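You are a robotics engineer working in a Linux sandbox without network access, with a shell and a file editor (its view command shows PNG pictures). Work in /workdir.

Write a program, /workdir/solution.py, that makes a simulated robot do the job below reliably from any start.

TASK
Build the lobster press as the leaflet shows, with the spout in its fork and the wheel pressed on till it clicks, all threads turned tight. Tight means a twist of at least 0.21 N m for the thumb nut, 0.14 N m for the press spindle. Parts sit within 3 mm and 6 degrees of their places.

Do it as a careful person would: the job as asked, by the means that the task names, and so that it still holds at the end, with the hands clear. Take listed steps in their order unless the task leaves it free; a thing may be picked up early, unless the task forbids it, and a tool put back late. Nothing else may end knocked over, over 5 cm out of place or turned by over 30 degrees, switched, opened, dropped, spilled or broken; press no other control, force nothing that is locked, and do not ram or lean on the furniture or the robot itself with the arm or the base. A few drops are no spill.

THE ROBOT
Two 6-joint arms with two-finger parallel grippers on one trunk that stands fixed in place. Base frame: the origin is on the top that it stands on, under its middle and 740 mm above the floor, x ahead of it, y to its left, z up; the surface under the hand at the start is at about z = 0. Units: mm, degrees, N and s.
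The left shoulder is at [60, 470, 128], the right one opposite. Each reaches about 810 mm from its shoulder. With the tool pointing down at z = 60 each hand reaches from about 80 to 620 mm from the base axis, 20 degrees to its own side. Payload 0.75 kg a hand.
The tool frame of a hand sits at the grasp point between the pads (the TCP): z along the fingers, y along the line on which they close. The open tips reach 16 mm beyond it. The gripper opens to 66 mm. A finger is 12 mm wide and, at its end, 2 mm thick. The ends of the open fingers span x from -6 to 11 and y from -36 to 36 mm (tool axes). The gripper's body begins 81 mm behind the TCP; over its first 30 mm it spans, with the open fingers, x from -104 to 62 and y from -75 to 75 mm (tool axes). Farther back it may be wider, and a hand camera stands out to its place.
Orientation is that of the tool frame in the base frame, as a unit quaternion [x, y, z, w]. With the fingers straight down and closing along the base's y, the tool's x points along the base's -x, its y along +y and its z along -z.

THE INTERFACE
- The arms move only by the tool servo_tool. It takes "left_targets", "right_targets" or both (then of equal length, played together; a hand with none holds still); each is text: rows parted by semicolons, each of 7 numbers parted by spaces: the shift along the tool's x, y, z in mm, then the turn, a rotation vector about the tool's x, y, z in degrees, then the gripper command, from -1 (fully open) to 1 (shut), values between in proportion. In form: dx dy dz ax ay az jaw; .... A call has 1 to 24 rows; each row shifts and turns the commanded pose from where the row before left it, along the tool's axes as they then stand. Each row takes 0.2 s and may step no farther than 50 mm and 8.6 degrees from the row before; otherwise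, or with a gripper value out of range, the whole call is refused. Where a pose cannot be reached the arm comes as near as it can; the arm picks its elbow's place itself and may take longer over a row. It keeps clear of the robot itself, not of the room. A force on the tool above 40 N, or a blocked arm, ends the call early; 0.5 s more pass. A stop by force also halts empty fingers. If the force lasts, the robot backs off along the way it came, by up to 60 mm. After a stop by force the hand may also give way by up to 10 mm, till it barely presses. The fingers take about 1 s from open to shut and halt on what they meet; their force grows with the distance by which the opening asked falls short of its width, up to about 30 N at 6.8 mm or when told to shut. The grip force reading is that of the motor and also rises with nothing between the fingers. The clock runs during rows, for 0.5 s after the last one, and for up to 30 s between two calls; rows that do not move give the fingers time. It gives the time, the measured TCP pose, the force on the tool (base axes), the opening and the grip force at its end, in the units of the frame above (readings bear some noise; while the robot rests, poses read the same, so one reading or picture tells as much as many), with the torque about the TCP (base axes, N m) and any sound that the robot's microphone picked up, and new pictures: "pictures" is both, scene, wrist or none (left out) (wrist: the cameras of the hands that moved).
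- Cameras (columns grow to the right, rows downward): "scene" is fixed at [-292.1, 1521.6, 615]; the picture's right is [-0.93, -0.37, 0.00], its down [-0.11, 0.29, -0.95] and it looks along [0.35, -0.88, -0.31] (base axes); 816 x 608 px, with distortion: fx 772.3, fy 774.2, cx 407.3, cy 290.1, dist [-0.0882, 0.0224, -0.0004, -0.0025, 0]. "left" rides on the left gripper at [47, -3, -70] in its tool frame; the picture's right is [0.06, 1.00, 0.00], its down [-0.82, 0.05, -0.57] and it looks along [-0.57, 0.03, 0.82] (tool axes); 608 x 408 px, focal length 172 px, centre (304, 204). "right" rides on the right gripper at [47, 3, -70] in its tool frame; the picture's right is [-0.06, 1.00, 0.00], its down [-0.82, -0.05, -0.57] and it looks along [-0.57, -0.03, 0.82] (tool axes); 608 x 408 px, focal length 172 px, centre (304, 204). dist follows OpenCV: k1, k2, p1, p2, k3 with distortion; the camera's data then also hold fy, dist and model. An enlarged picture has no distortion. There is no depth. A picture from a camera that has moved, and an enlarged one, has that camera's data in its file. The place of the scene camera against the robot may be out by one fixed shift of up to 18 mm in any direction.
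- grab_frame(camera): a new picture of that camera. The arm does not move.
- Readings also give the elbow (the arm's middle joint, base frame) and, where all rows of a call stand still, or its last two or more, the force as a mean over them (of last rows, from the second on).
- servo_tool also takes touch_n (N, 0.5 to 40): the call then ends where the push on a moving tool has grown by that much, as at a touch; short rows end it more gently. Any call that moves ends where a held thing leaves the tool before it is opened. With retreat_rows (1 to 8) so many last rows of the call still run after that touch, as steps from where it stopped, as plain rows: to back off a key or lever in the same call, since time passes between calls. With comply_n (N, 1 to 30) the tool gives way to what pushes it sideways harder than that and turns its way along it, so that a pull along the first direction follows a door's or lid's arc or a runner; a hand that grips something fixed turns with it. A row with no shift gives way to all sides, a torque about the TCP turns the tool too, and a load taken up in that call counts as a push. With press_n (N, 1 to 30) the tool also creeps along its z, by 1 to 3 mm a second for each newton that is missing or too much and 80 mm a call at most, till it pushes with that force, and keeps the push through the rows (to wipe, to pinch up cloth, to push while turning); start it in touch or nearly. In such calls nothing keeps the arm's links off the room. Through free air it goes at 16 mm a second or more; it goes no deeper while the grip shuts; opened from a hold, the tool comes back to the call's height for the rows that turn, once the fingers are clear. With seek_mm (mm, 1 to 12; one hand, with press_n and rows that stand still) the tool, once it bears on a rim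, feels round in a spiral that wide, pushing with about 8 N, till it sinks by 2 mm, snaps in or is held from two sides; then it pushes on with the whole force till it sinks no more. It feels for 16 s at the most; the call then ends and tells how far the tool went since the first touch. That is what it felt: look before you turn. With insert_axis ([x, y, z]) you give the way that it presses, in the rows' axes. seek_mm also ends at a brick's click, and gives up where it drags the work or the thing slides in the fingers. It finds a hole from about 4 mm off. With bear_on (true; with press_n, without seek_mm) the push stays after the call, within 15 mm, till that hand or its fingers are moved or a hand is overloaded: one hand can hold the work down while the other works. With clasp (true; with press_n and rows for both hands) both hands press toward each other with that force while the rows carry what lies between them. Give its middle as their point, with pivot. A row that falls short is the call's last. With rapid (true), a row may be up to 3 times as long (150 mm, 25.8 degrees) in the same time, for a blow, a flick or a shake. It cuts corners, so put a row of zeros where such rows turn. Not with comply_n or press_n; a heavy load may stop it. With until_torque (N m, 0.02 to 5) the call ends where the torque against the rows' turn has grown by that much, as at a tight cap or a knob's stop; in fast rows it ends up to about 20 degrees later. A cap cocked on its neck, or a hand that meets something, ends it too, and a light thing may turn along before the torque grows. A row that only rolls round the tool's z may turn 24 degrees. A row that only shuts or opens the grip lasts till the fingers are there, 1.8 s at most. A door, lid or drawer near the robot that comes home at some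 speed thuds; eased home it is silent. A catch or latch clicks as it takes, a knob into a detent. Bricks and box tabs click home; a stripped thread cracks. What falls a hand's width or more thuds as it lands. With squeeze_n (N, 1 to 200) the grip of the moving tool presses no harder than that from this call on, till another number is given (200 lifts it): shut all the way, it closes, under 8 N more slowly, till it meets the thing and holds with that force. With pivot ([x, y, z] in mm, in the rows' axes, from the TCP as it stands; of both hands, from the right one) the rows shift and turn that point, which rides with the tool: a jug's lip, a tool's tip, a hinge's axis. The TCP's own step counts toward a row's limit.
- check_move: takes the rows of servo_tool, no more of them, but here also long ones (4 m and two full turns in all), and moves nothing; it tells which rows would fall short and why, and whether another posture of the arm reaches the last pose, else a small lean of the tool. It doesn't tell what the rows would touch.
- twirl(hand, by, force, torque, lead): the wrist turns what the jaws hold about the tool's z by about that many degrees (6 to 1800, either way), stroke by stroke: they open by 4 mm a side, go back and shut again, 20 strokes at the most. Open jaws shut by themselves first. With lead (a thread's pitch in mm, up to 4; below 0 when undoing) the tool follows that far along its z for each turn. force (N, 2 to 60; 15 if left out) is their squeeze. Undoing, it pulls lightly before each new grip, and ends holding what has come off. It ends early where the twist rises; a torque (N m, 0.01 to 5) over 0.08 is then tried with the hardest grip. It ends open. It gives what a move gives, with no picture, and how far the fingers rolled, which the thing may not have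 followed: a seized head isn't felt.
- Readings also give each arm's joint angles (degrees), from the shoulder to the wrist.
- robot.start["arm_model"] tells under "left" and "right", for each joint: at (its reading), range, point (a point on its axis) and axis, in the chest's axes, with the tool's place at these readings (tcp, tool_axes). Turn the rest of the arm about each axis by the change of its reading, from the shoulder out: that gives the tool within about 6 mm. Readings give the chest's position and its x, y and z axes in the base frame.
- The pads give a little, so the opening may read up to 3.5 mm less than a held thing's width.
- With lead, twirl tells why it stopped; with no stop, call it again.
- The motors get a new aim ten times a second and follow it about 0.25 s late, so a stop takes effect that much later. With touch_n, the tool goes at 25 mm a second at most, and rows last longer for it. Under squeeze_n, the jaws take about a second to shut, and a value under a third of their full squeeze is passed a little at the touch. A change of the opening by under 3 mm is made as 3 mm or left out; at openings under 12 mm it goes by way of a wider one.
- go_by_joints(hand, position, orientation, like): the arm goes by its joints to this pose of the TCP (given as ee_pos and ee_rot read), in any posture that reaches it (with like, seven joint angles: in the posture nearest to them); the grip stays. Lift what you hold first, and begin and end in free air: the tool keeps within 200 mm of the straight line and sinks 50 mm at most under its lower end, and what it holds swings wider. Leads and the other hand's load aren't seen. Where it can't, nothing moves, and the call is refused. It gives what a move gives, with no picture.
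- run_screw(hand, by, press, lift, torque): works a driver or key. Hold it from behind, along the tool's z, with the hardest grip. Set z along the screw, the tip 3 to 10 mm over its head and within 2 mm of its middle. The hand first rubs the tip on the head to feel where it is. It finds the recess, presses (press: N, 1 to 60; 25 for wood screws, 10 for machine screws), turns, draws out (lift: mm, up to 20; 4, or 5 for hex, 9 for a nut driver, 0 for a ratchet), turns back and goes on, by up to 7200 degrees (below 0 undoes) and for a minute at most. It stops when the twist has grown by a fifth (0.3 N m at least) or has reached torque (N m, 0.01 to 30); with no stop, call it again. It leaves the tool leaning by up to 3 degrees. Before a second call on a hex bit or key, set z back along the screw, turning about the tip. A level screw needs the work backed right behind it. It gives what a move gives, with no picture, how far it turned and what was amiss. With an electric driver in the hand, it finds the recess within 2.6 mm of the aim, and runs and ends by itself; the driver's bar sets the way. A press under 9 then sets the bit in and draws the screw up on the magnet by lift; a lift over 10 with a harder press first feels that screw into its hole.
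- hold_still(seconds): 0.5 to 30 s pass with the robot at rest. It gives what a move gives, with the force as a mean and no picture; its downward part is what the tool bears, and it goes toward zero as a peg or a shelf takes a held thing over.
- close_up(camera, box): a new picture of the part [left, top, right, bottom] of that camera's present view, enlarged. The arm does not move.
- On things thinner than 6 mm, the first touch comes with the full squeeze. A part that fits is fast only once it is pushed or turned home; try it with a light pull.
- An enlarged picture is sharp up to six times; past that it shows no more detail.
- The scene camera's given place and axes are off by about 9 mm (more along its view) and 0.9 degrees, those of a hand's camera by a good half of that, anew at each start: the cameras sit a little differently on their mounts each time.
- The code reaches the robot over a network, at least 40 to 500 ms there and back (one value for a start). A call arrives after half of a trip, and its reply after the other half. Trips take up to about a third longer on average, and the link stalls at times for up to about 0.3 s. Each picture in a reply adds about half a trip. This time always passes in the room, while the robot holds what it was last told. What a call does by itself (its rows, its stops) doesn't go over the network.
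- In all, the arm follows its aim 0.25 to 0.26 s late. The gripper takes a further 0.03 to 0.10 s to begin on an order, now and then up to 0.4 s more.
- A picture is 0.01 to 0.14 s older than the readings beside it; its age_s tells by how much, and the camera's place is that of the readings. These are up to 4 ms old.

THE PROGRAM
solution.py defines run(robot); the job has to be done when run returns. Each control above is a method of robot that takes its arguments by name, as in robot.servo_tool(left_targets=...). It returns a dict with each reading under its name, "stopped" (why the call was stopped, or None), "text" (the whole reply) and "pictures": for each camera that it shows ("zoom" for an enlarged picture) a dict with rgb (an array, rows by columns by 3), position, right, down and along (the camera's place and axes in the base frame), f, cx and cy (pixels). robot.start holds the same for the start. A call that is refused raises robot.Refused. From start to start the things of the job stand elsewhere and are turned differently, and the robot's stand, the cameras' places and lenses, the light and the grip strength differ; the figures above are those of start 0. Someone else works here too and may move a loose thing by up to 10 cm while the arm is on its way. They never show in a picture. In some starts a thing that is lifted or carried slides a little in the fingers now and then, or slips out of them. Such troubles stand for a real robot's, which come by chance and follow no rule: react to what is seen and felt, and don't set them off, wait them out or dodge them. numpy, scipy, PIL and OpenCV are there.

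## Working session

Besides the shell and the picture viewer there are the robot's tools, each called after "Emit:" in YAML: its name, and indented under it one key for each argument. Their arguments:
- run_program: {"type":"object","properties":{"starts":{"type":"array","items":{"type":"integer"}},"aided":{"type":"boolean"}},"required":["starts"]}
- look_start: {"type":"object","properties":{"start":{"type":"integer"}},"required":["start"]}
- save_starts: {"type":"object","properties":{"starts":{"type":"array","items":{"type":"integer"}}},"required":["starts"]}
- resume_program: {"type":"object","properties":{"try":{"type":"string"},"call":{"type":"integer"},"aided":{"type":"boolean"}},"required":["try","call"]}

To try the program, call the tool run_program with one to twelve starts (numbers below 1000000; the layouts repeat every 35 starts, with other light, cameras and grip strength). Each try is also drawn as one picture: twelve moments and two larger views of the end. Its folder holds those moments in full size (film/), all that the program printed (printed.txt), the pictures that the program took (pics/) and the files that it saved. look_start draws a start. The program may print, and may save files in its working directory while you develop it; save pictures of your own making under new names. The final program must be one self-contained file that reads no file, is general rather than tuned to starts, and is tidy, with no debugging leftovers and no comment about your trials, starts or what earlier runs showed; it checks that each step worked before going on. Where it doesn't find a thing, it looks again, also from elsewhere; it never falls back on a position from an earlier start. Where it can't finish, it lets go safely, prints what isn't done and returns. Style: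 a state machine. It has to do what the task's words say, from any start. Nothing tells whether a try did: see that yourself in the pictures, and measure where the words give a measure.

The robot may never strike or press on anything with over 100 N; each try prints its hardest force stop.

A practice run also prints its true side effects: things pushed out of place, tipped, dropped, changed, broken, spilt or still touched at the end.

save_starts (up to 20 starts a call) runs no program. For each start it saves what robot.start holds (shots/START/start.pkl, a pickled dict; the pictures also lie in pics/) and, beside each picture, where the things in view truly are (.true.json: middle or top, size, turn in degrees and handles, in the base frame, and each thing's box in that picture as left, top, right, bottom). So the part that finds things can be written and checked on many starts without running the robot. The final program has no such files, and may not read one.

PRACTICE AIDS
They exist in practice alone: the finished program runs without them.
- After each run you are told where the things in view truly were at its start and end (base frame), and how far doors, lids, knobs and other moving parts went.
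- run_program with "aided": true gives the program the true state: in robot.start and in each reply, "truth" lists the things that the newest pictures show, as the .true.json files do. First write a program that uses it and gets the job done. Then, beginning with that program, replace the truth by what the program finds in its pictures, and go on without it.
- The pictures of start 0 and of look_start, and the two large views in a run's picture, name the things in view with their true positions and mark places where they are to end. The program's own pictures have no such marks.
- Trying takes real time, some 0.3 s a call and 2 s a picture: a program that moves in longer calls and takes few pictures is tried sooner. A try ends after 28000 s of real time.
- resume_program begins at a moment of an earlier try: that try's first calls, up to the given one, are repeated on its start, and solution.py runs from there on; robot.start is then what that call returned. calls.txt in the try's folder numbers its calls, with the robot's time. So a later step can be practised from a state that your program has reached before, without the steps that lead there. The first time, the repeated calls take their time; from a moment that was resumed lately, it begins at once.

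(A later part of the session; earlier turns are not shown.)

```bash
cd /workdir; cat dev/a_geom.py dev/b_kin.py
```

```text
import numpy as np
import cv2
from scipy.spatial import ConvexHull
from scipy.spatial.transform import Rotation

cv2.setNumThreads(1)
UP = np.array([0.0, 0.0, 1.0])


# ------------------------------------------------------------------ poses

def turn(v):
    """Rotation matrix of a rotation vector (radians)."""
    return cv2.Rodrigues(np.asarray(v, float))[0]


def turn_of(R):
    """Rotation vector (radians) of a rotation matrix."""
    return Rotation.from_matrix(R).as_rotvec()


def about(axis, degrees):
    return turn(unit(axis) * np.radians(degrees))


def unit(v):
    v = np.asarray(v, float)
    return v / np.maximum(np.linalg.norm(v, axis=-1, keepdims=True), 1e-12)


def pose(p=(0, 0, 0), R=None):
    T = np.eye(4)
    T[:3, 3] = p
    if R is not None:
        T[:3, :3] = R
    return T


def upright(p, yaw=0.0):
    return pose(p, about(UP, yaw))


def inverse(T):
    return pose(-T[:3, :3].T @ T[:3, 3], T[:3, :3].T)


def apply(T, points):
    return np.asarray(points, float) @ T[:3, :3].T + T[:3, 3]


def nudged(T, d):
    """T shifted by d[:3] and turned about its own origin by d[3:], both in the outer axes."""
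    return pose(T[:3, 3] + d[:3], turn(d[3:]) @ T[:3, :3])


def gap(A, B):
    """The nudge that takes pose A to pose B."""
    return np.r_[B[:3, 3] - A[:3, 3], turn_of(B[:3, :3] @ A[:3, :3].T)]


def heading(v):
    return float(np.degrees(np.arctan2(v[1], v[0])))


def level(degrees):
    return np.array([np.cos(np.radians(degrees)), np.sin(np.radians(degrees)), 0.0])


def wrap(degrees):
    return (degrees + 180.0) % 360.0 - 180.0


def angle(a, b):
    return float(np.degrees(np.arccos(np.clip(unit(a) @ unit(b), -1, 1))))


def swing(a, b):
    """The least rotation that takes direction a to direction b."""
    return about(np.cross(unit(a), unit(b)) + 1e-12, angle(a, b))


def facing(yaw, lean=0.0):
    """Tool axes with the fingers down, leaning toward yaw, and the camera looking that way."""
    z = level(yaw) * np.sin(np.radians(lean)) - UP * np.cos(np.radians(lean))
    y = np.cross(UP, level(yaw))
    return np.column_stack([np.cross(y, z), y, z])


# ------------------------------------------------------------------ shapes

class Lathe:
    """A turned body. Its profile runs anticlockwise in (radius, height); a third entry marks a sharp ring."""

    def __init__(self, profile, frame=None, step=4.0, outline=True):
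        self.frame = np.eye(4) if frame is None else frame
        self.back = inverse(self.frame)
        rz = np.array([p[:2] for p in profile], float)
        self.a, self.d = rz[:-1], np.diff(rz, axis=0)
        out = unit(self.d[:, ::-1] * [1, -1])
        rings = []
        for i, p in enumerate(profile):
            if len(p) > 2:
                count = int(np.clip(2 * np.pi * p[0] / step + 0.37, 14, 60))
                normal = unit(out[max(i - 1, 0)] + out[min(i, len(out) - 1)])
                rings += [(p[0], p[1], *normal, 2 * np.pi * k / count) for k in range(count)]
        r, z, nr, nz, phi = np.array(rings).reshape(-1, 5).T
        c, s = np.cos(phi), np.sin(phi)
        self.ring = (np.c_[r * c, r * s, z], np.c_[-s, c, 0 * c], np.c_[nr * c, nr * s, nz])
        limbs = []
        for a, d, n in zip(self.a, self.d, out):
            length = np.linalg.norm(d)
            if outline and n[0] > 0.25 and length > 1.4:
                count = int(np.clip(length / step * 1.5 + 0.63, 1, 30))
                limbs += [(*(a + d * (k + 0.5) / count), *n, side) for k in range(count) for side in (-1, 1)]
        self.limbs = np.array(limbs).reshape(-1, 5).T

    def edges(self, eye):
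        """Edge points as seen from the eye: place, normal of the plane of sight, outward normal."""
        e = apply(self.back, eye)
        r, z, nr, nz, side = self.limbs
        cosine = (nr * r + nz * (z - e[2])) / (nr * max(np.hypot(e[0], e[1]), 1e-6))
        phi = np.arctan2(e[1], e[0]) + side * np.arccos(np.clip(cosine, -1, 1))
        c, s = np.cos(phi), np.sin(phi)
        normal = np.c_[nr * c, nr * s, nz]
        points, tangents, outward = self.ring
        sight = np.vstack([unit(np.cross(points - e, tangents)), normal])
        outward = np.vstack([outward, normal * np.where(np.abs(cosine) < 1, 1, -1)[:, None]])
        R = self.frame[:3, :3]
        return apply(self.frame, np.vstack([points, np.c_[r * c, r * s, z]])), sight @ R.T, outward @ R.T

    def hides(self, points, eye):
        """Which points this body hides from the eye."""
        p, e = apply(self.back, points), apply(self.back, eye)
        v = e - p
        tall = np.abs(self.d[:, 1]) > 1e-9
        hidden = np.zeros(len(p), bool)
        with np.errstate(all="ignore"):
            a, d = self.a[~tall], self.d[~tall]
            t = (a[:, 1] - p[:, 2:]) / v[:, 2:]
            s = (np.hypot(p[:, :1] + t * v[:, :1], p[:, 1:2] + t * v[:, 1:2]) - a[:, 0]) / d[:, 0]
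            hidden |= ((t > 0) & (t < 1) & (s >= 0) & (s <= 1)).any(1)
            a, d = self.a[tall], self.d[tall]
            slope = d[:, 0] / d[:, 1]
            r0, r1 = a[:, 0] + slope * (p[:, 2:] - a[:, 1]), slope * v[:, 2:]
            A = (v[:, :2] ** 2).sum(1)[:, None] - r1 * r1
            B = (v[:, :2] * p[:, :2]).sum(1)[:, None] - r0 * r1
            root = np.sqrt(B * B - A * ((p[:, :2] ** 2).sum(1)[:, None] - r0 * r0))
            for t in ((-B - root) / A, (-B + root) / A):
                s = (p[:, 2:] + t * v[:, 2:] - a[:, 1]) / d[:, 1]
                hidden |= ((t > 0) & (t < 1) & (s >= 0) & (s <= 1)).any(1)
        return hidden


class Block:
    """A convex body given by its corners, grown by `rounding`. `keep` picks the edges that show well."""

    def __init__(self, corners, frame=None, step=4.0, keep=None, margin=1.0, rounding=0.0):
        self.points = apply(np.eye(4) if frame is None else frame, corners)
        self.rounding = rounding
        hull = ConvexHull(self.points)
        planes = hull.equations
        found = {}
        for i, (face, neighbours) in enumerate(zip(hull.simplices, hull.neighbors)):
            for k, j in enumerate(neighbours):
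                if j > i and planes[i, :3] @ planes[j, :3] < 0.97:
                    found[tuple(sorted(np.delete(face, k)))] = np.r_[planes[i, :3], planes[j, :3]]
        rows = []
        for (i, j), faces in sorted(found.items()):
            a, b = self.points[i], self.points[j]
            length, along = np.linalg.norm(b - a) - 2 * margin, unit(b - a)
            count = int(np.clip(length / step + 0.63, 0, 40)) if keep is None or keep(along) else 0
            rows += [np.r_[a + along * (margin + length * (k + 0.5) / count), along, faces] for k in range(count)]
        self.creases = np.hsplit(np.array(rows).reshape(-1, 12), 4)
        planes = np.unique(planes.round(6), axis=0)
        self.normals, self.offsets = planes[:, :3], planes[:, 3] - 0.4 * rounding

    def edges(self, eye):
        points, tangents, one, other = self.creases
        sight, outward = unit(np.cross(points - eye, tangents)), unit(one + other)
        if self.rounding:
            rim = (one * (points - eye)).sum(1) * (other * (points - eye)).sum(1) < 0
            sight = sight * np.sign((sight * outward).sum(1))[:, None]
            points = points + np.where(rim[:, None], self.rounding * sight, -outward)
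        return points, sight, outward

    def hides(self, points, eye):
        start = points @ self.normals.T + self.offsets
        rate = (eye @ self.normals.T + self.offsets) - start
        rate = np.where(np.abs(rate) < 1e-9, 1e-9, rate)
        t = -start / rate
        return np.where(rate < 0, t, 0).max(1).clip(0) < np.where(rate > 0, t, 1).min(1).clip(None, 1)


class Torus(Lathe):
    def __init__(self, radius, tube, height):
        ring = np.linspace(0, 2 * np.pi, 13)
        super().__init__(list(zip(radius + tube * np.cos(ring), height + tube * np.sin(ring))), outline=False)
        phi = np.repeat(np.arange(48) * np.pi / 24, 2)
        self.tube, self.side = tube, np.tile([1, -1], 48)[:, None]
        self.core = np.c_[radius * np.cos(phi), radius * np.sin(phi), np.full(96, height)]
        self.tangents = np.c_[-np.sin(phi), np.cos(phi), np.zeros(96)]

    def edges(self, eye):
        normals = unit(np.cross(self.core - eye, self.tangents)) * self.side
        return self.core + self.tube * normals, normals, normals


class Dome(Lathe):
    """The upper half of an ellipsoid that stands at a height."""

    def __init__(self, radius, rise, height):
        arc = np.linspace(0, np.pi / 2, 10)
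        super().__init__(list(zip(0.98 * radius * np.cos(arc), height + 0.98 * rise * np.sin(arc))), outline=False)
        self.axes, self.centre = np.array([radius, radius, rise]), height * UP

    def edges(self, eye):
        e = (eye - self.centre) / self.axes
        u = unit(np.cross(e, UP) + 1e-9)
        phi = np.arange(36)[:, None] * np.pi / 18
        rim = e / (e @ e) + np.sqrt(max(1 - 1 / (e @ e), 0)) * (np.cos(phi) * u + np.sin(phi) * np.cross(unit(e), u))
        normals = unit(rim / self.axes)
        return self.centre + rim * self.axes, normals, normals


class Wire:
    """Bare edges that hide nothing; each has its two ends, its outward normal and its number of points."""

    def __init__(self, lines):
        rows = [np.r_[a + (b - a) * (k + 0.5) / count, unit(b - a), out]
                for a, b, out, count in lines for k in range(count)]
        self.points, self.tangents, self.outward = np.hsplit(np.array(rows), 3)

    def edges(self, eye):
        return self.points, unit(np.cross(self.points - eye, self.tangents)), self.outward

    def hides(self, points, eye):
        return np.zeros(len(points), bool)


def box(x, y, z):
    return [(a, b, c) for a in x for b in y for c in z]


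class Model:
    """A thing made of several bodies, in its own frame."""

    def __init__(self, *shapes):
        self.shapes = shapes

    def all_edges(self, eye):
        parts = [s.edges(eye) for s in self.shapes]
        return tuple(np.vstack([p[k] for p in parts]) for k in range(3))

    def hides(self, points, eye):
        hidden = np.zeros(len(points), bool)
        for s in self.shapes:
            hidden[~hidden] = s.hides(points[~hidden], eye)
        return hidden


# ------------------------------------------------------------------ pictures

class View:
    """A picture with the pose of its camera (x right, y down, z along the view)."""

    def __init__(self, picture, camera):
        self.rgb = np.asarray(picture["rgb"])
        self.f, self.centre = float(picture["f"]), np.array([picture["cx"], picture["cy"]], float) - 0.5
        self.size = np.array(self.rgb.shape[1::-1])
        self.camera = camera
        self.screens = []
        self.tone = cv2.GaussianBlur(np.log(self.rgb.astype(np.float32) + 25.0), (0, 0), 0.8)

    @property
    def eye(self):
        return self.camera[:3, 3]

    def local(self, points):
        return (np.asarray(points, float) - self.eye) @ self.camera[:3, :3]

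    def pixels(self, points):
        c = self.local(points)
        return self.centre + self.f * c[..., :2] / np.maximum(c[..., 2:], 1e-3)

    def inside(self, pixels, margin=0):
        return ((pixels > margin) & (pixels < self.size - 1 - margin)).all(-1)

    def rays(self, pixels):
        d = (np.asarray(pixels, float) - self.centre) / self.f
        return np.concatenate([d, np.ones_like(d[..., :1])], -1) @ self.camera[:3, :3].T

    def on_level(self, pixels, z):
        d = self.rays(pixels)
        return self.eye + d * ((z - self.eye[2]) / np.minimum(d[..., 2], -1e-3))[..., None]

    def outline(self, model, T, others=(), whole=False):
        """The model's visible edge points: index, place, pixel and normal; `whole` ignores the frame and fingers."""
        eye = apply(inverse(T), self.eye)
        points, sight, outward = model.all_edges(eye)
        world = apply(T, points)
        pixels = self.pixels(world)
        index = np.flatnonzero((whole | self.inside(pixels, 3)) & (self.local(world)[:, 2] > 10))
        lifted = points[index] + 0.25 * outward[index]
        shown = ~model.hides(lifted, eye)
        index, lifted = index[shown], apply(T, lifted[shown])
        for other, where in () if whole else (*others, *self.screens):
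            if other is not model or where is not T:
                back = inverse(where)
                shown = ~other.hides(apply(back, lifted), apply(back, self.eye))
                index, lifted = index[shown], lifted[shown]
        sight = sight[index] * np.where((sight[index] * outward[index]).sum(1) < 0, -1, 1)[:, None]
        normals = unit((sight @ T[:3, :3].T @ self.camera[:3, :3])[:, :2])
        return index, world[index], pixels[index], normals

    def covered(self, things, shrink=4):
        """A mask of the pixels at which these posed models are in the way."""
        u, v = np.meshgrid(*(np.arange(0.5 * shrink, n, shrink) - 0.5 for n in self.size))
        far = self.eye + 1500 * self.rays(np.c_[u.ravel(), v.ravel()])
        mask = np.zeros(len(far), bool)
        for model, T in things:
            mask |= model.hides(apply(inverse(T), far), apply(inverse(T), self.eye))
        mask = cv2.dilate(mask.reshape(u.shape).astype(np.uint8), np.ones((3, 3), np.uint8))
        return cv2.resize(mask, tuple(self.size), interpolation=cv2.INTER_NEAREST) > 0

    def sample(self, image, pixels):
        p = np.ascontiguousarray(pixels, np.float32)
        return cv2.remap(image, p, None, cv2.INTER_LINEAR, borderMode=cv2.BORDER_REPLICATE)

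    def contrast(self, pixels, normals, reach):
        """Edge strength along each normal, from -reach to reach pixels."""
        steps = np.arange(-reach - 1, reach + 2)
        line = pixels[:, None] + steps[None, :, None] * normals[:, None]
        side = 1.5 * normals[:, None, ::-1] * [1, -1]
        rows = [self.sample(self.tone, line + k * side) for k in (-1, 0, 1)]
        mean = sum(rows) / 3
        across = np.linalg.norm(mean[:, 2:] - mean[:, :-2], axis=-1)
        along = np.linalg.norm(rows[2] - rows[0], axis=-1)[:, 1:-1]
        return np.maximum(across - 0.5 * along, 0)


def nearest_edges(strength, spread):
    """For each row of edge strengths: the offset of the likeliest edge, and a weight for it."""
    reach = strength.shape[1] // 2
    before, middle, after = strength[:, :-2], strength[:, 1:-1], strength[:, 2:]
    offsets = np.arange(1 - reach, reach)
    merit = np.where((middle >= before) & (middle > after), middle / (middle + 0.08), 0)
    merit = merit * np.sqrt(middle / (middle.max(1, keepdims=True) + 1e-6))
    best = (merit * np.exp(-0.5 * (offsets / spread) ** 2)).argmax(1)
    rows = np.arange(len(best))
    a, b, c = before[rows, best], middle[rows, best], after[rows, best]
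    fine = np.clip(0.5 * (a - c) / np.minimum(a - 2 * b + c, -1e-6), -0.5, 0.5)
    return offsets[best] + fine, np.where(b > 0.025, merit[rows, best], 0)


def edge_maps(view):
    """How much each pixel looks like an edge, for eight directions of its normal."""
    if not hasattr(view, "maps"):
        gx, gy = (cv2.Sobel(view.tone, cv2.CV_32F, *d, scale=0.25) for d in ((1, 0), (0, 1)))
        xx, xy, yy = ((a * b).sum(2) for a, b in ((gx, gx), (gx, gy), (gy, gy)))
        size = np.maximum(np.sqrt(xx + yy) - 0.02, 0)
        size, twice = size / (size + 0.06), np.arctan2(2 * xy, xx - yy)
        maps = [size * np.maximum(np.cos(twice - k * np.pi / 4), 0) ** 2 for k in range(8)]
        view.clear = ~view.covered(view.screens)
        view.maps = {0: [m * view.clear for m in maps]}
    return view.maps


def spread_maps(view, radius):
    maps = edge_maps(view)
    if radius not in maps:
        disc = cv2.getStructuringElement(cv2.MORPH_ELLIPSE, (2 * radius + 1,) * 2)
        wide = [cv2.GaussianBlur(cv2.dilate(m, disc), (0, 0), 0.3 + 0.5 * radius) for m in maps[0]]
        clutter = cv2.blur(sum(wide) / 8, (4 * radius + 5,) * 2)
        maps[radius] = np.array([w - 0.8 * clutter for w in wide], np.float16)
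    return maps[radius]


def sweep(view, model, T, shifts, step, most=120):
    """How well the model's edges match the picture at each of these shifts of T, about `step` mm apart."""
    _, points, _, normals = view.outline(model, T, whole=True)
    if len(points) < 12:
        return np.zeros(len(shifts))
    every = np.linspace(0, len(points) - 1, min(most, len(points))).astype(int)
    local, normals = view.local(points[every]).astype(np.float32), normals[every]
    radius = int(np.clip(round(0.5 * step * view.f / np.median(local[:, 2])), 1, 6))
    maps = spread_maps(view, radius)
    bins = np.round(np.arctan2(normals[:, 1], normals[:, 0]) * 8 / np.pi).astype(int) % 8
    c = local[None] + (shifts @ view.camera[:3, :3]).astype(np.float32)[:, None]
    p = np.rint(view.centre.astype(np.float32) + np.float32(view.f) * c[..., :2] / np.maximum(c[..., 2:], 1))
    x, y = np.clip(p[..., 0], 0, view.size[0] - 1).astype(int), np.clip(p[..., 1], 0, view.size[1] - 1).astype(int)
    seen = view.inside(p) & view.clear[y, x]
    return (maps[bins, y, x].astype(np.float32) * seen).sum(1) / np.maximum(seen.sum(1), 0.7 * len(every))


def lattice(reach, step, u=(1, 0, 0), v=(0, 1, 0)):
    """Shifts in a square of the plane of u and v."""
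    a = np.arange(-round(reach / step), round(reach / step) + 1) * step
    return (a[:, None, None] * np.array(u, float) + a[None, :, None] * np.array(v, float)).reshape(-1, 3)


class Fit:
    """A fitted pose, the share of the model's edges found at it, and what the edges tell about it."""

    def __init__(self, T, share, count, information, pull):
        self.T, self.share, self.count, self.information, self.pull = T, share, count, information, pull


def belief(shift, tilt, yaw=None, height=None):
    """Information matrix of a pose known to these spreads (mm and degrees)."""
    spreads = [shift, shift, shift if height is None else height,
               *np.radians([tilt, tilt, tilt if yaw is None else yaw])]
    return np.diag(np.array(spreads) ** -2.0)


def measure(view, model, T, others, spread):
    """Edge points, how each one's pixel moves with it, and where and how clearly the picture has its edge."""
    _, points, pixels, normals = view.outline(model, T, others)
    if len(points) < 4:
        return np.zeros((0, 3)), np.zeros((0, 3)), np.zeros(0), np.zeros(0)
    miss, weight = nearest_edges(view.contrast(pixels, normals, int(2.5 * spread) + 2), spread)
    c = view.local(points)
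    slope = np.c_[normals, -(normals * c[:, :2]).sum(1) / c[:, 2]] * (view.f / c[:, 2:])
    return points, slope @ view.camera[:3, :3].T, miss, weight


def lever(points, slope, origin):
    """How the pixels move with a nudge about this origin."""
    return np.c_[slope, np.cross(points - origin, slope)]


def robust_step(J, miss, weight, spread, prior, pull):
    """The step that best explains the misses while outliers lose their weight, and its information."""
    d = np.zeros(J.shape[1])
    for _ in range(6):
        w = weight / (1 + ((miss - J @ d) / (0.6 * spread)) ** 2) ** 2 / (1.0 + 0.25 * spread ** 2)
        information = J.T @ (J * w[:, None])
        d = np.linalg.solve(information + prior, J.T @ (w * miss) + prior @ pull)
    return d, information


def refine(views, model, T, prior, others=(), spreads=(6, 4, 2.5, 1.5, 1.2), expected=None):
    """Pull the model's pose onto the edges in the pictures; spreads are the search widths in pixels."""
    expected = T if expected is None else expected
    for spread in spreads:
        points, slope, miss, weight = (np.concatenate(a) for a in
                                       zip(*(measure(view, model, T, others, spread) for view in views)))
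        if len(miss) < 4:
            return Fit(T, 0.0, 0, np.zeros((6, 6)), np.zeros(6))
        J = lever(points, slope, T[:3, 3])
        d, information = robust_step(J, miss, weight, spread, prior, gap(T, expected))
        T = nudged(T, d)
    share = float(np.mean((np.abs(miss - J @ d) < 1.3) & (weight > 0.15)))
    return Fit(T, share, len(miss), information, prior @ gap(expected, T))


def search(view, model, poses, shifts, step, prior, others=(), keep=3):
    """Tries each pose at each shift, refines the likeliest few and gives the fit that holds best."""
    scores = [sweep(view, model, T, shifts, step) for T in poses]
    fits = []
    for k in np.argsort([-s.max() for s in scores])[:keep]:
        T = pose(poses[k][:3, 3] + shifts[scores[k].argmax()], poses[k][:3, :3])
        width = np.clip(step * view.f / max(view.local(T[:3, 3])[2], 30), 3, 12)
        fits.append(refine([view], model, T, prior, others, np.geomspace(width, 1.2, 6)))
    return max(fits, key=lambda fit: fit.share * min(fit.count, 0.6 * max(f.count for f in fits)))
from a_geom import *


# ------------------------------------------------------------------ kinematics

def spun(axis, a):
    """Rotation matrices about one of the three axes, for an array of angles in radians."""
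    i, j = (axis + 1) % 3, (axis + 2) % 3
    R = np.zeros(np.shape(a) + (3, 3))
    R[..., axis, axis] = 1
    R[..., i, i] = R[..., j, j] = np.cos(a)
    R[..., j, i], R[..., i, j] = np.sin(a), -np.sin(a)
    return R


class Linkage:
    """Waist, shoulder, elbow, forearm roll, wrist pitch and roll of one arm; angles in radians."""

    JOINTS = [0, 1, 3, 4, 5, 6]
    WAIST = np.radians(77)

    def __init__(self, model, chest):
        points = np.array(model["point"])[self.JOINTS] + chest
        self.shoulder = points[1]
        mirror = np.sign(model["axis"][0][2])
        self.signs = np.array([mirror, 1, 1, mirror, 1, mirror])
        self.limits = np.sort(np.radians(model["range"])[self.JOINTS] * self.signs[:, None])
        self.limits[0] = np.clip(self.limits[0], -self.WAIST, self.WAIST)
        self.upper, self.fore = np.linalg.norm(points[2] - points[1]), np.linalg.norm(points[4] - points[2])
        self.hand = np.linalg.norm(model["tcp"] + chest - points[4])
        self.first = self.angles(model["at"])
        rise = points[2] - points[1]
        self.bend = np.arctan2(rise @ level(np.degrees(self.first[0])), rise[2]) - self.first[1]

    def angles(self, reading):
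        return np.radians(reading)[self.JOINTS] * self.signs

    def chain(self, q):
        """The elbow's place, the wrist's place and the tool's pose."""
        q = np.moveaxis(np.asarray(q, float), -1, 0)
        waist = spun(2, q[0])
        elbow = self.shoulder + self.upper * (waist @ spun(1, q[1] + self.bend))[..., 2]
        forearm = waist @ spun(1, q[1] + q[2])
        wrist = elbow + self.fore * forearm[..., 2]
        T = np.zeros(q.shape[1:] + (4, 4))
        T[..., :3, :3] = forearm @ spun(2, q[3]) @ spun(1, q[4]) @ spun(2, q[5])
        T[..., :3, 3], T[..., 3, 3] = wrist + self.hand * T[..., :3, 2], 1
        return elbow, wrist, T

    def forward(self, q):
        return self.chain(q)[2]

    def jacobian(self, q):
        T = self.forward(q)
        return np.column_stack([gap(T, other) for other in self.forward(q + 1e-5 * np.eye(6))]) / 1e-5

    def solve(self, T):
        """The joint angles, elbow up, that come nearest to these tool poses."""
        w = T[..., :3, 3] - self.hand * T[..., :3, 2] - self.shoulder
        waist, far = np.arctan2(w[..., 1], w[..., 0]), np.linalg.norm(w, axis=-1)
        fold = np.arccos(np.clip((far ** 2 - self.upper ** 2 - self.fore ** 2) / (2 * self.upper * self.fore), -1, 1))
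        upper = np.arccos(w[..., 2] / far) - np.arctan2(self.fore * np.sin(fold), self.upper + self.fore * np.cos(fold))
        R = np.swapaxes(spun(2, waist) @ spun(1, upper + fold), -1, -2) @ T[..., :3, :3]
        return np.stack([waist, upper - self.bend, fold + self.bend, np.arctan2(R[..., 1, 2], R[..., 0, 2]),
                         np.arccos(np.clip(R[..., 2, 2], -1, 1)), np.arctan2(R[..., 2, 1], -R[..., 2, 0])], -1)

    def strain(self, q):
        """A cost for postures near a joint's end, a straight elbow or a straight wrist; infinite beyond them."""
        room = np.degrees(np.minimum(q - self.limits[:, 0], self.limits[:, 1] - q))
        room[..., 2] = np.minimum(room[..., 2], 2.0 * (np.degrees(q[..., 2] - self.bend) - 8))
        room[..., 3] = np.minimum(room[..., 3], 125 - np.degrees(np.abs(q[..., 3])))
        room[..., 4] = np.minimum(room[..., 4], np.degrees(q[..., 4]) - 8)
        cost = (np.maximum(1 - room / [12, 20, 50, 50, 25, 25], 0) ** 2).sum(-1)
        return np.where(room.min(-1) < 4, np.inf, cost)

    def burden(self, q, weight):
        """A cost for postures from which the shoulder can barely raise the arm and a load (N); infinite beyond."""
        elbow, wrist, tool = self.chain(q)
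        out = spun(2, q[..., 0])[..., 0] / 1000
        levers = [((p - self.shoulder) * out).sum(-1) for p in (elbow, wrist, tool[..., :3, 3])]
        torque = 9.6 * levers[0] + 8.25 * levers[1] + (3.8 + weight) * levers[2]
        return np.where(torque > 11.4, np.inf, np.maximum((torque - 10.5) / 0.5, 0) ** 2)
```

```bash
cd /workdir; cat dev/c_arm.py dev/d_parts.py dev/e_room.py
```

```text
from b_kin import *


# ------------------------------------------------------------------ the hands

def finger_edges(width):
    """The edges of the fingers that the hand's camera sees sharply, in tool axes."""
    lines = []
    for side in (-1, 1):
        ends = [((8.8, -0.07, 16), (-0.75, -0.07, 16), (0, 0, 1), 8),
                ((-0.75, -0.07, 16), (-22.7, 6.06, -43.8), (-1, 0, 0), 30),
                ((8.8, 2, 16), (16, 16.9, -18.8), (1, 0, 0), 20)]
        lines += [(*(np.add([a, b], (0, width / 2, 0)) * (1, side, 1)), out, count) for a, b, out, count in ends]
    return Model(Wire(lines))


def finger_screen(width):
    """What the fingers and their rail hide from the hand's camera, in tool axes."""
    tip = box((-1.4, 9.4), (-0.6, 2.5), (16.6,)) + box((-27,), (6.2, 26), (-54,)) + box((18.5,), (4.5, 22), (-30,))
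    root = box((18,), (4.5, 22), (-30,)) + box((31.5,), (6, 27.5), (-48, -60)) + box((-26, 22), (7, 29), (-55, -80))
    blocks = [np.add(corners, (0, width / 2, 0)) * (1, side, 1)
              for side in (-1, 1) for corners in (tip + box((18,), (7, 26), (-60,)), root)]
    return Model(*(Block(b, step=99) for b in blocks + [box((-30, 30), (-76, 76), (-110, -79))]))


def camera_of(picture):
    axes = np.column_stack([picture["right"], picture["down"], picture["along"]])
    return pose(picture["position"], Rotation.from_matrix(axes).as_matrix())


def between(A, B, step=8.0, degrees=3.0):
    """Poses on the straight way from A to B, without A."""
    d = gap(A, B)
    count = int(max(np.linalg.norm(d[:3]) / step, np.degrees(np.linalg.norm(d[3:])) / degrees)) + 1
    return np.array([nudged(A, d * (k + 1) / count) for k in range(count)])


def shifted(T, shift):
    return pose(T[:3, 3] + shift, T[:3, :3])


class Arm:
    """One arm with its gripper and camera. Its poses are true ones: the readings plus the joints' offsets."""

    PLAY = np.radians([0.14, 0.66, 0.44, 0.18, 0.2, 0.24])

    def __init__(self, robot, name):
        self.robot, self.name = robot, name
        self.linkage = Linkage(robot.start["arm_model"][name], np.array(robot.start["chest position"]))
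        self.read = self.aim = self.linkage.first
        self.offsets = np.zeros(6)
        self.jaw, self.load = -1.0, None
        self.lens = {key: robot.start["pictures"][name][key] for key in ("f", "cx", "cy")}
        self.told_mount = inverse(self.linkage.forward(self.read)) @ camera_of(robot.start["pictures"][name])
        self.mount = self.told_mount
        self.note(robot.start)

    @property
    def joints(self):
        return self.read + self.offsets

    @property
    def tool(self):
        return self.linkage.forward(self.joints)

    def note(self, reply):
        name = self.name
        tool = pose(reply[name + "_ee_pos"], Rotation.from_quat(reply[name + "_ee_rot"]).as_matrix())
        q = self.linkage.angles(reply[name + "_joint angles"])
        J = self.linkage.jacobian(q) * np.array([1, 1, 1, 700, 700, 700])[:, None]
        miss = gap(self.linkage.forward(q), tool) * [1, 1, 1, 700, 700, 700]
        self.read = q + np.linalg.solve(J.T @ J + 200.0 ** 2 * np.eye(6), J.T @ miss)
        self.width = reply[name + "_gripper_width"]
        self.force = np.array(reply.get(name + "_mean force") or reply[name + "_contact_force"])
        self.torque = np.array(reply[name + "_wrist_torque"])
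        self.reply = reply

    def paced(self, path, speed):
        """Picks joint angles for rows of about `speed` mm, with gentle ends, from a closely spaced path."""
        path = np.vstack([self.joints, path])
        poses = self.linkage.forward(path)
        steps = np.array([gap(a, b) for a, b in zip(poses, poses[1:])])
        cost = np.maximum(np.linalg.norm(steps[:, :3], axis=1) / speed,
                          np.degrees(np.linalg.norm(steps[:, 3:], axis=1)) / 8.0)
        rows = np.r_[0, np.cumsum(cost + 1e-6)]
        ease = [0.5] if rows[-1] > 1.5 else []
        lengths = np.r_[ease, np.ones(int(np.ceil(rows[-1] - 2 * sum(ease)))), ease]
        at = np.cumsum(lengths) / lengths.sum() * rows[-1]
        return np.column_stack([np.interp(at, rows, joint) for joint in path.T])

    def aims(self, path):
        """Commands that take the joints along the path: each leads its joint by the play that friction leaves."""
        path, lead, aims = path - self.offsets, np.zeros(6), []
        for q, step in zip(path, np.diff(path, axis=0, prepend=[self.read])):
            rate = np.clip(step * len(path) / np.radians(0.1), -1, 1)
            lead = rate + 0.6 * lead * (1 - np.abs(rate))
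            aims.append(q + self.PLAY * lead)
        return np.array(aims)

    def play(self, aims, jaws=None, **options):
        """Sends rows through these commanded joint angles; gives the reason of a stop, or None."""
        targets = zip(self.linkage.forward(aims), [self.jaw] * len(aims) if jaws is None else jaws)
        poses, jaws = [self.linkage.forward(self.aim)], []
        for T, jaw in targets:
            way = between(poses[-1], T, 49.5, 8.5)
            poses, jaws = poses + list(way), jaws + [jaw] * len(way)
        for first in range(0, len(jaws), 24):
            rows = []
            for a, b, jaw in zip(poses[first:], poses[first + 1:first + 25], jaws[first:]):
                step = inverse(a) @ b
                rows.append(" ".join(f"{v:.4f}" for v in (*step[:3, 3], *np.degrees(turn_of(step[:3, :3])), jaw)))
            reply = self.robot.servo_tool(**{self.name + "_targets": ";".join(rows)}, **options)
            self.note(reply)
            self.jaw, self.aim = jaws[first + len(rows) - 1], self.linkage.solve(poses[first + len(rows)])
            stop = reply["stopped"] or next((s for s in reply["text"].split("\n") if "out of reach" in s), None)
            if stop:
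                self.aim = self.aim_after_stop(poses[first:first + 25], stop)
                return stop
        return None

    def aim_after_stop(self, poses, reason):
        if "on the row's line" not in reason:
            return self.read
        way = np.vstack([between(a, b, 0.3) for a, b in zip(poses, poses[1:])])
        miss = np.linalg.norm(way[:, :3, 3] - self.linkage.forward(self.read)[:3, 3], axis=1)
        return self.linkage.solve(way[miss.argmin()])

    def follow(self, path, speed=46.0, free=True, **options):
        """Moves along closely spaced joint angles. In free air, what is left over tells where the command lies."""
        aims, expected = self.aims(self.paced(path, speed)), self.read
        for aim in aims:
            expected = np.clip(expected, aim - self.PLAY, aim + self.PLAY)
        stop = self.play(aims, **options)
        if free and not stop:
            far = np.abs(path[-1] - path[0]).max() > 0.1
            self.aim = self.aim + (0.8 if far else 0.55) * np.clip(self.read - expected, -0.02, 0.02)
        return stop

    def go(self, T, speed=30.0, **options):
        """Moves straight to a pose."""
        return self.follow(self.linkage.solve(between(self.tool, T)), speed, **options)

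    def settle(self, T, within=0.7, point=(0, 0, 0), tries=4):
        """Corrects the pose till this point of the tool lies within so many mm of its place, sideways above all."""
        for _ in range(tries):
            miss = apply(T, point) - apply(self.tool, point)
            if np.linalg.norm(miss * [1, 1, 0.4]) < within and np.linalg.norm(gap(self.tool, T)[3:]) < 0.012:
                return
            self.go(T)

    def grip(self, width, rows=1, **options):
        """Opens or shuts the fingers to a width while the arm stands still."""
        self.play([self.aim] * rows, [1 - width / 33.0] * rows, **options)

    def window(self, points, margin=6.0):
        """The part of the camera's picture that holds these points, in the picture's own proportions."""
        c = apply(inverse(self.tool @ self.mount), points)
        half = np.array([self.lens["cx"], self.lens["cy"]])
        pixels = np.clip(half + self.lens["f"] * c[:, :2] / np.maximum(c[:, 2:], 5), 0, 2 * half)
        low, high = pixels.min(0) - margin, pixels.max(0) + margin
        size = half * np.clip(((high - low) / (2 * half)).max(), 0.2, 1)
        middle = np.clip((low + high) / 2, size, 2 * half - size)
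        return [int(round(v)) for v in (*(middle - size), *(middle + size))]

    def look(self, points=None):
        """A new picture from the hand's camera, enlarged on these points."""
        if points is None:
            return self.view(self.robot.grab_frame(camera=self.name)["pictures"][self.name])
        return self.view(self.robot.close_up(camera=self.name, box=self.window(points))["pictures"]["zoom"])

    def view(self, picture):
        read = self.linkage.solve(camera_of(picture) @ inverse(self.told_mount))
        view = View(picture, None)
        view.arm, view.read, view.fingers = self, read, finger_screen(self.width)
        return self.place(view)

    def place(self, view):
        """Sets where the view's camera and fingers were, by what is now known of the arm."""
        view.tool = self.linkage.forward(view.read + self.offsets)
        view.camera, view.screens = view.tool @ self.mount, [(view.fingers, view.tool)]
        return view
from c_arm import *


# ------------------------------------------------------------------ the parts

SHARP = True
PLATE_TOP, ROD_SPAN, ROD_TOP = 22.0, 85.0, 184.0
TRAY_FLOOR = 4.0
BRASS, STEEL = (0.35, 9), (-0.42, 0.3)


class Solid:
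    """Something to keep clear of: a box with three half sizes, or with two, a rectangle swept round a circle."""

    def __init__(self, centre, half, R=None, circle=0.0):
        self.frame, self.half, self.circle = pose(centre, R), np.array(half, float), circle
        self.back = inverse(self.frame)

    def distance(self, points):
        p = apply(self.back, points)
        if len(self.half) == 2:
            p = np.stack([np.hypot(p[..., 0], p[..., 1]) - self.circle, p[..., 2]], -1)
        out = np.abs(p) - self.half
        return np.linalg.norm(np.maximum(out, 0), axis=-1) + np.minimum(out.max(-1), 0)

    def skin(self):
        axes = [np.linspace(-h, h, int(h / 10) + 2) for h in self.half]
        if len(axes) == 3:
            return apply(self.frame, box(*axes))
        radius = self.circle + self.half[0]
        ring = [radius * level(a) for a in np.linspace(0, 360, 4 * int(radius / 16 + 2), endpoint=False)]
        return apply(self.frame, [p + z * UP for p in ring for z in axes[1]])


def drum(radius, low, high, x=0.0, y=0.0):
    return Solid((x, y, (low + high) / 2), (radius, (high - low) / 2))


def tube(inner, outer, low, high):
    return Solid((0, 0, (low + high) / 2), ((outer - inner) / 2, (high - low) / 2), circle=(outer + inner) / 2)


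def cuboid(x, y, z):
    ranges = np.array([x, y, z], float)
    return Solid(ranges.mean(1), np.abs(ranges[:, 1] - ranges[:, 0]) / 2)


class Kind:
    """A kind of thing: how it looks, what room it takes, and after how many degrees of turn it is like itself."""

    def __init__(self, name, shapes, solids, warmth=(-9, 9), period=0, weight=0.0):
        self.name, self.model, self.solids, self.warmth, self.period = name, Model(*shapes), solids, warmth, period
        self.weight, self.skin = weight, np.vstack([s.skin() for s in solids])
        self.corners = np.array(box(*zip(self.skin.min(0), self.skin.max(0))))
        self.middle = self.corners.mean(0)
        self.size = np.linalg.norm(self.skin - self.middle, axis=1).max()

    def rests(self, tilts):
        """Poses at all headings in which the thing lies on the origin, tipped over by these angles."""
        poses = []
        for tilt in tilts:
            R = about((0, 1, 0), tilt)
            T = pose(-R @ self.middle * [1, 1, 0] - UP * (self.skin @ R[2]).min(), R)
            span = 360 if tilt % 180 else self.period
            count = int(np.radians(span) * self.size / 8) + 1
            poses += [upright((0, 0, 0), span * k / count) @ T for k in range(count)]
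        return poses


def gable(frame, length, thickness, shoulder, height, ridge):
    """A lug with a chamfered top."""
    corners = box((-thickness, thickness), (-length, length), (0, shoulder))
    return Block(corners + box((-ridge, ridge), (1.7 - length, length - 1.7), (height,)), frame, step=3)


def base_kind():
    plate = Block(box((-104.6, 104.6), (-60.5, 60.5), (7.9, PLATE_TOP - 4.8)), step=6, margin=2, rounding=4.8)
    lugs = [gable(upright(level(a) * 50.75 + UP * PLATE_TOP, a), 8, 3.8, 6.5, 10, 2) for a in (45, 135, 218, -38)]
    fork = [gable(pose((x, -56, PLATE_TOP)), 6, 2.9, 16.3, 20, 1.3) for x in (-10.5, 10.5)]
    rod = [(3.9, PLATE_TOP, SHARP), (3.9, 171.2, SHARP), (3.9, ROD_TOP - 2), (2.9, ROD_TOP, SHARP), (0, ROD_TOP)]
    ends = (-ROD_SPAN, ROD_SPAN)
    solids = [cuboid((-110, 110), (-66, 66), (0, PLATE_TOP)), tube(47, 56, 0, 32), cuboid((-14, 14), (-62, -50), (0, 42))]
    return Kind("base", [plate, *lugs, *fork, *(Lathe(rod, pose((x, 0, 0))) for x in ends)],
                solids + [drum(4, 0, ROD_TOP, x) for x in ends], period=360)


def pot_kind():
    body = Lathe([(0, 0), (46, 0, SHARP), (46, 62, SHARP), (43, 62, SHARP), (43, 4), (0, 4)])
    handle = Block(box((-4.4, 4.4), (47.5, 72), (44.5, 57.3)), margin=1, step=2.5, rounding=2)
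    spout = Lathe([(5.7, 46), (5.7, 68), (0, 68)], pose((0, 0, 15), about((1, 0, 0), 90)))
    solids = [tube(43, 46, 0, 62), cuboid((-6, 6), (46, 73), (43, 60)), cuboid((-6, 6), (-84, -46), (6, 22))]
    return Kind("pot", [body, handle, spout], solids, BRASS, 360, 3.4)


def basket_kind():
    body = Lathe([(0, 0), (41.5, 0, SHARP), (41.5, 84, SHARP), (38.3, 84, SHARP), (38.3, 50), (0, 50)])
    return Kind("basket", [body], [tube(38.3, 41.5, 0, 84), drum(39, 0, 60)], weight=3.3)


def plunger_kind():
    body = Lathe([(0, 0), (37, 0, SHARP), (37, 4, SHARP), (11, 7.6, SHARP), (11, 41), (10.4, 41.6, SHARP), (0, 41.6)])
    return Kind("plunger", [body], [drum(37, 0, 7), drum(11, 0, 42)], STEEL, weight=2.0)


def column_kind():
    foot = [(4.4, 1.6, SHARP), (6, 0, SHARP), (12.5, 0, SHARP), (12.5, 8, SHARP), (8.5, 11), (10.8, 16), (8.7, 21),
            (9.6, 44)]
    head = [(p[0], 135 - p[1], *p[2:]) for p in foot[::-1]]
    return Kind("column", [Lathe(foot + [(9.9, 67.5)] + head + [foot[0][:2]])], [drum(12.5, 0, 135)], BRASS,
                weight=3.6)


def yoke_kind():
    def boss(x, radius, height, bore, mouth):
        return Lathe([(bore, 1.5), (mouth, 0, SHARP), (radius, 0, SHARP), (radius, height, SHARP),
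                      (mouth, height, SHARP), (bore, height - 1.5, SHARP), (bore, 1.5)], pose((x, 0, 0)), step=3)

    ends = (-ROD_SPAN, ROD_SPAN)
    bars = [Block(box((15 * s, 76 * s), (-8.5, 8.5), (0.8, 13.4)), margin=3, keep=lambda a: abs(a[0]) > 0.5)
            for s in (-1, 1)]
    bosses = [boss(0, 19.8, 22, 6.4, 8), *(boss(x, 14, 14, 4.5, 6) for x in ends)]
    solids = [drum(19.8, 0, 22), cuboid(ends, (-8.5, 8.5), (0, 14)), *(drum(14, 0, 14, x) for x in ends)]
    return Kind("yoke", bosses + bars, solids, STEEL, 180, 4.5)


def nut_kind():
    body = Lathe([(0, 0), (13.7, 0, SHARP), (13.7, 15), (13.2, 15), (13.2, 16, SHARP), (11.15, 16, SHARP), (0, 16)],
                 step=2.5)
    return Kind("nut", [body, Dome(11.15, 11.3, 16)], [drum(14, 0, 16), drum(10, 16, 27.5)], BRASS, weight=1.0)


def spindle_kind():
    body = Lathe([(0, 0), (4, 0, SHARP), (5, 1), (5, 36), (5.8, 37), (5.8, 47.5), (14, 47.5, SHARP), (15, 48.5),
                  (15, 66), (14, 67, SHARP), (3.7, 67), (3.7, 79), (2.7, 80, SHARP), (0, 80)], step=2.5)
    return Kind("spindle", [body], [drum(6, 0, 48), drum(15, 47.5, 67), drum(4, 67, 80)], STEEL, weight=1.5)


def wheel_kind():
    hub = Lathe([(0, 0), (11.8, 0, SHARP), (11.8, 28.5), (11, 29.3, SHARP), (0, 29.3)], step=3)
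    spokes = [Lathe([(2.6, 11.8), (2.6, 36)], pose((0, 0, 15), about(UP, a) @ about((0, 1, 0), 90)))
              for a in range(0, 360, 60)]
    return Kind("wheel", [hub, Torus(40, 4, 15), *spokes], [drum(12, 0, 30), drum(46, 11, 19)], BRASS, 60, 2.5)


def tray_kind(name, period, shapes=(), solids=()):
    corners = np.array([(125, 135, 13), (-125, 135, 13), (-125, -135, 13), (125, -135, 13)])
    sides = list(zip(corners, np.roll(corners, -1, 0)))
    rim = Wire([(a + 0.06 * (b - a), b + 0.06 * (a - b), unit(np.cross(b - a, UP)), 25) for a, b in sides])
    walls = [Solid((a + b) / 2 * (0.985, 0.985, 0.55), np.abs(b - a) / 2 + (2.5, 2.5, 7)) for a, b in sides]
    return Kind(name, [rim, *shapes], [cuboid((-124, 124), (-134, 134), (0, TRAY_FLOOR)), *walls, *solids],
                period=period)


def drainer_kind():
    rests = [((x - 4, x + 4), (-17, 27), (TRAY_FLOOR, 14)) for x in (-50, 50)]
    socket = Lathe([(12.5, TRAY_FLOOR), (12.5, 34, SHARP), (5.5, 34, SHARP), (5.5, 20)], pose((75, 90, 0)))
    return tray_kind("drainer", 360, [socket, *(Block(box(*r), keep=lambda a: abs(a[1]) > 0.5) for r in rests)],
                     [*(cuboid(*r) for r in rests), drum(12.5, 0, 34, 75, 90), *(drum(4, 0, 34, x, 90) for x in (-75, 0))])


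def leaflet_kind():
    board = [(x, y + dy, z) for x in (-210, 210) for y, z in ((-95, 2), (36, 265)) for dy in (0, 1)]
    foot = Block(box((-210, 210), (-90, 96), (0, 2)), keep=lambda a: False)
    slab = Solid((0, -12, 124), (210, 20, 147), about((1, 0, 0), -26.5))
    return Kind("leaflet", [Block(board, step=10), foot], [slab, cuboid((-210, 210), (-10, 96), (0, 130))], period=360)


TRAY, DRAINER, LEAFLET = tray_kind("tray", 180), drainer_kind(), leaflet_kind()
BASE, POT, BASKET, PLUNGER, COLUMN = base_kind(), pot_kind(), basket_kind(), plunger_kind(), column_kind()
YOKE, NUT, SPINDLE, WHEEL = yoke_kind(), nut_kind(), spindle_kind(), wheel_kind()


class Group:
    """Several things seen as one model in a given frame."""

    def __init__(self, things, frame):
        self.members = [(thing.kind.model, inverse(frame) @ thing.T) for thing in things]

    def all_edges(self, eye):
        parts = []
        for model, T in self.members:
            points, sight, outward = model.all_edges(apply(inverse(T), eye))
            parts.append((apply(T, points), sight @ T[:3, :3].T, outward @ T[:3, :3].T))
        return tuple(np.vstack(column) for column in zip(*parts))

    def hides(self, points, eye):
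        hidden = np.zeros(len(points), bool)
        for model, T in self.members:
            hidden[~hidden] = model.hides(apply(inverse(T), points[~hidden]), apply(inverse(T), eye))
        return hidden


class Thing:
    """A thing in the room, at its pose."""

    def __init__(self, kind, T):
        self.kind, self.T = kind, T

    @property
    def middle(self):
        return apply(self.T, self.kind.middle)

    @property
    def skin(self):
        return apply(self.T, self.kind.skin)

    @property
    def bounds(self):
        corners = apply(self.T, self.kind.corners)
        return corners.min(0), corners.max(0)

    def distance(self, points):
        local = apply(inverse(self.T), points)
        return np.min([solid.distance(local) for solid in self.kind.solids], axis=0)
from d_parts import *


# ------------------------------------------------------------------ keeping clear

class Trouble(Exception):
    """A step cannot go on as planned."""


def hand_balls(width):
    """Balls (x, y, z, radius in tool axes) that together hold the hand."""
    finger = [(14, (1, 4, 7), 1.7), (9, (0, 4, 7.5), 2.3), (2, (-2.5, 3, 8.5), 3.4), (-7, (-4, 3, 9), 5),
              (-19, (-7, 2, 10), 6.8), (-33, (-10, 2, 13), 8.5), (-50, (-14, 3, 20), 11), (-68, (-14, 2, 18), 12)]
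    balls = [(x, side * (width / 2 + 0.1 * (16 - z) + r - 0.4), z, r)
             for side in (-1, 1) for z, xs, r in finger for x in xs]
    balls += [(x, y, -95, 19) for x in (-14, 14) for y in (-60, -36, -12, 12, 36, 60)]
    balls += [(x, 0, -116, 29) for x in (-78, -50)] + [(-93, y, z, 14) for y in (-14, 14) for z in (-103, -129)]
    balls += [(51, 0, -73, 14), (38, 0, -80, 14)] + [(0, 0, z, 42) for z in (-135, -168, -200)]
    return np.array(balls)


def arm_balls(arm):
    """A few large balls, in the room's axes, that together hold an arm's forearm and hand."""
    elbow, wrist, tool = arm.linkage.chain(arm.joints)
    hand = np.array([(0, 0, -25, 55), (0, 0, -90, 85), (-65, 0, -115, 50), (0, 0, -160, 55)])
    return np.vstack([np.c_[apply(tool, hand[:, :3]), hand[:, 3]], np.c_[np.linspace(wrist, elbow, 6), [50] * 6]])


class Room:
    """The things on the counter, and ways for the arms among them."""

    def __init__(self, arms):
        stands = [drum(75, 0, 150, *arm.linkage.shoulder[:2]) for arm in arms] + [drum(50, 0, 400, 10)]
        walls = [cuboid((730, 760), (-600, 600), (0, 700)), cuboid((-100, 740), (-625, -595), (0, 700))]
        self.arms, self.things = arms, [Thing(Kind("room", [], stands + walls), np.eye(4))]

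    def gaps(self, arm, joints, width=None, skip=(), load=None):
        """For each posture, how far each ball of the arm and each point of a load (in tool axes) is from everything."""
        elbow, wrist, tool = arm.linkage.chain(joints)
        balls = hand_balls(arm.width if width is None else width)
        if load is not None:
            balls = np.vstack([balls, np.c_[load, np.zeros(len(load))]])
        points = balls[:, :3] @ np.swapaxes(tool[:, :3, :3], 1, 2) + tool[:, None, :3, 3]
        forearm = wrist[:, None] + np.linspace(0.15, 1, 6)[:, None] * (elbow - wrist)[:, None]
        corner = arm.linkage.shoulder + arm.linkage.upper * (spun(2, joints[:, 0]) @ spun(1, joints[:, 1]))[..., 2]
        points, radii = np.concatenate([points, forearm, corner[:, None]], 1), np.r_[balls[:, 3], [38] * 6, 22]
        gaps = np.minimum(points[..., 2] - radii, 40)
        radii = np.broadcast_to(radii, gaps.shape)
        for thing in self.things:
            near = ((points + radii[..., None] > thing.bounds[0] - 40)
                    & (points - radii[..., None] < thing.bounds[1] + 40)).all(-1)
            if thing not in skip and near.any():
                gaps[near] = np.minimum(gaps[near], thing.distance(points[near]) - radii[near])
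        for other in self.arms:
            if other is not arm and other not in skip and np.abs(points[..., 1] - other.tool[1, 3]).min() < 280:
                for *centre, radius in arm_balls(other):
                    gaps = np.minimum(gaps, np.linalg.norm(points - centre, axis=-1) - radii - radius)
        return gaps

    def clearance(self, arm, joints, width=None, skip=(), load=None):
        return self.gaps(arm, joints, width, skip, load).min(1)

    def way(self, arm, T):
        """Joint angles for a way to this pose: up, across and down, as low as keeps well clear."""
        linkage, ends = arm.linkage, (arm.tool, T)
        skip, load = ((arm.load.thing,), apply(arm.load.T, arm.load.thing.kind.skin)) if arm.load else ((), None)
        wanted = min(24.0, *(self.clearance(arm, linkage.solve(np.array(ends)), None, skip, load) - 1.5))
        best = (-np.inf, None)
        for height in np.arange(min(E[2, 3] for E in ends), 440, 35):
            up, down = (linkage.solve(between(E, raised(linkage, E, height))) for E in ends)
            count = int(np.abs(down[-1] - up[-1]).max() / 0.02) + 2
            path = np.vstack([up, np.linspace(up[-1], down[-1], count), down[::-1], linkage.solve(T)])
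            clear = self.clearance(arm, path[::2], None, skip, load).min()
            if np.abs(np.diff(path, axis=0)).max() < 0.5:
                best = max(best, (clear, path), key=lambda option: option[0])
            if best[0] >= wanted:
                break
        if best[0] < min(wanted, 5.0):
            raise Trouble(f"the {arm.name} arm finds no clear way")
        return best[1]

    def travel(self, arm, T, speed=46.0):
        stop = arm.follow(self.way(arm, T), speed)
        if stop:
            raise Trouble(f"the {arm.name} arm was stopped on its way: {stop}")

    def vantage(self, arm, point, distance, yaw=0.0, lean=10.0, roll=0.0):
        """A free pose, as like the given one as can be, from which the camera sees the point beyond the fingers.

        The yaw counts from the line between the arm's shoulder and the point.
        """
        outward = heading(point - arm.linkage.shoulder)
        options = [(y, t, r, d) for y in (0, -20, 20, -45, 45) for t in (0, 10, -10, 22, 35, 50)
                   for r in (0, -30, 30) for d in (0, 40, 90)]
        axes = np.array([facing(outward + yaw + y, lean + t) @ about(UP, roll + r) for y, t, r, _ in options])
        poses = np.array([pose(point - R @ (arm.mount[:3, 3] + UP * (distance + option[3])), R)
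                          for R, option in zip(axes, options)])
        joints = arm.linkage.solve(poses)
        cost = arm.linkage.strain(joints) + (np.abs(options) / [60, 30, 90, 80]).sum(1)
        for k in np.argsort(cost)[:np.isfinite(cost).sum()]:
            if self.clearance(arm, joints[k:k + 1])[0] > 30:
                return poses[k]
        return None


def raised(linkage, T, height):
    """The pose lifted to at least this height, and drawn toward the shoulder as far as the reach asks."""
    rise = max(height - T[2, 3], 0.0)
    wrist = T[:3, 3] - linkage.hand * T[:3, 2] - linkage.shoulder
    reach = max(0.96 * (linkage.upper + linkage.fore), np.linalg.norm(wrist))
    beyond = np.hypot(*wrist[:2]) - np.sqrt(max(reach ** 2 - (wrist[2] + rise) ** 2, 150.0 ** 2))
    return shifted(T, UP * rise - level(heading(wrist)) * max(beyond, 0.0))
```

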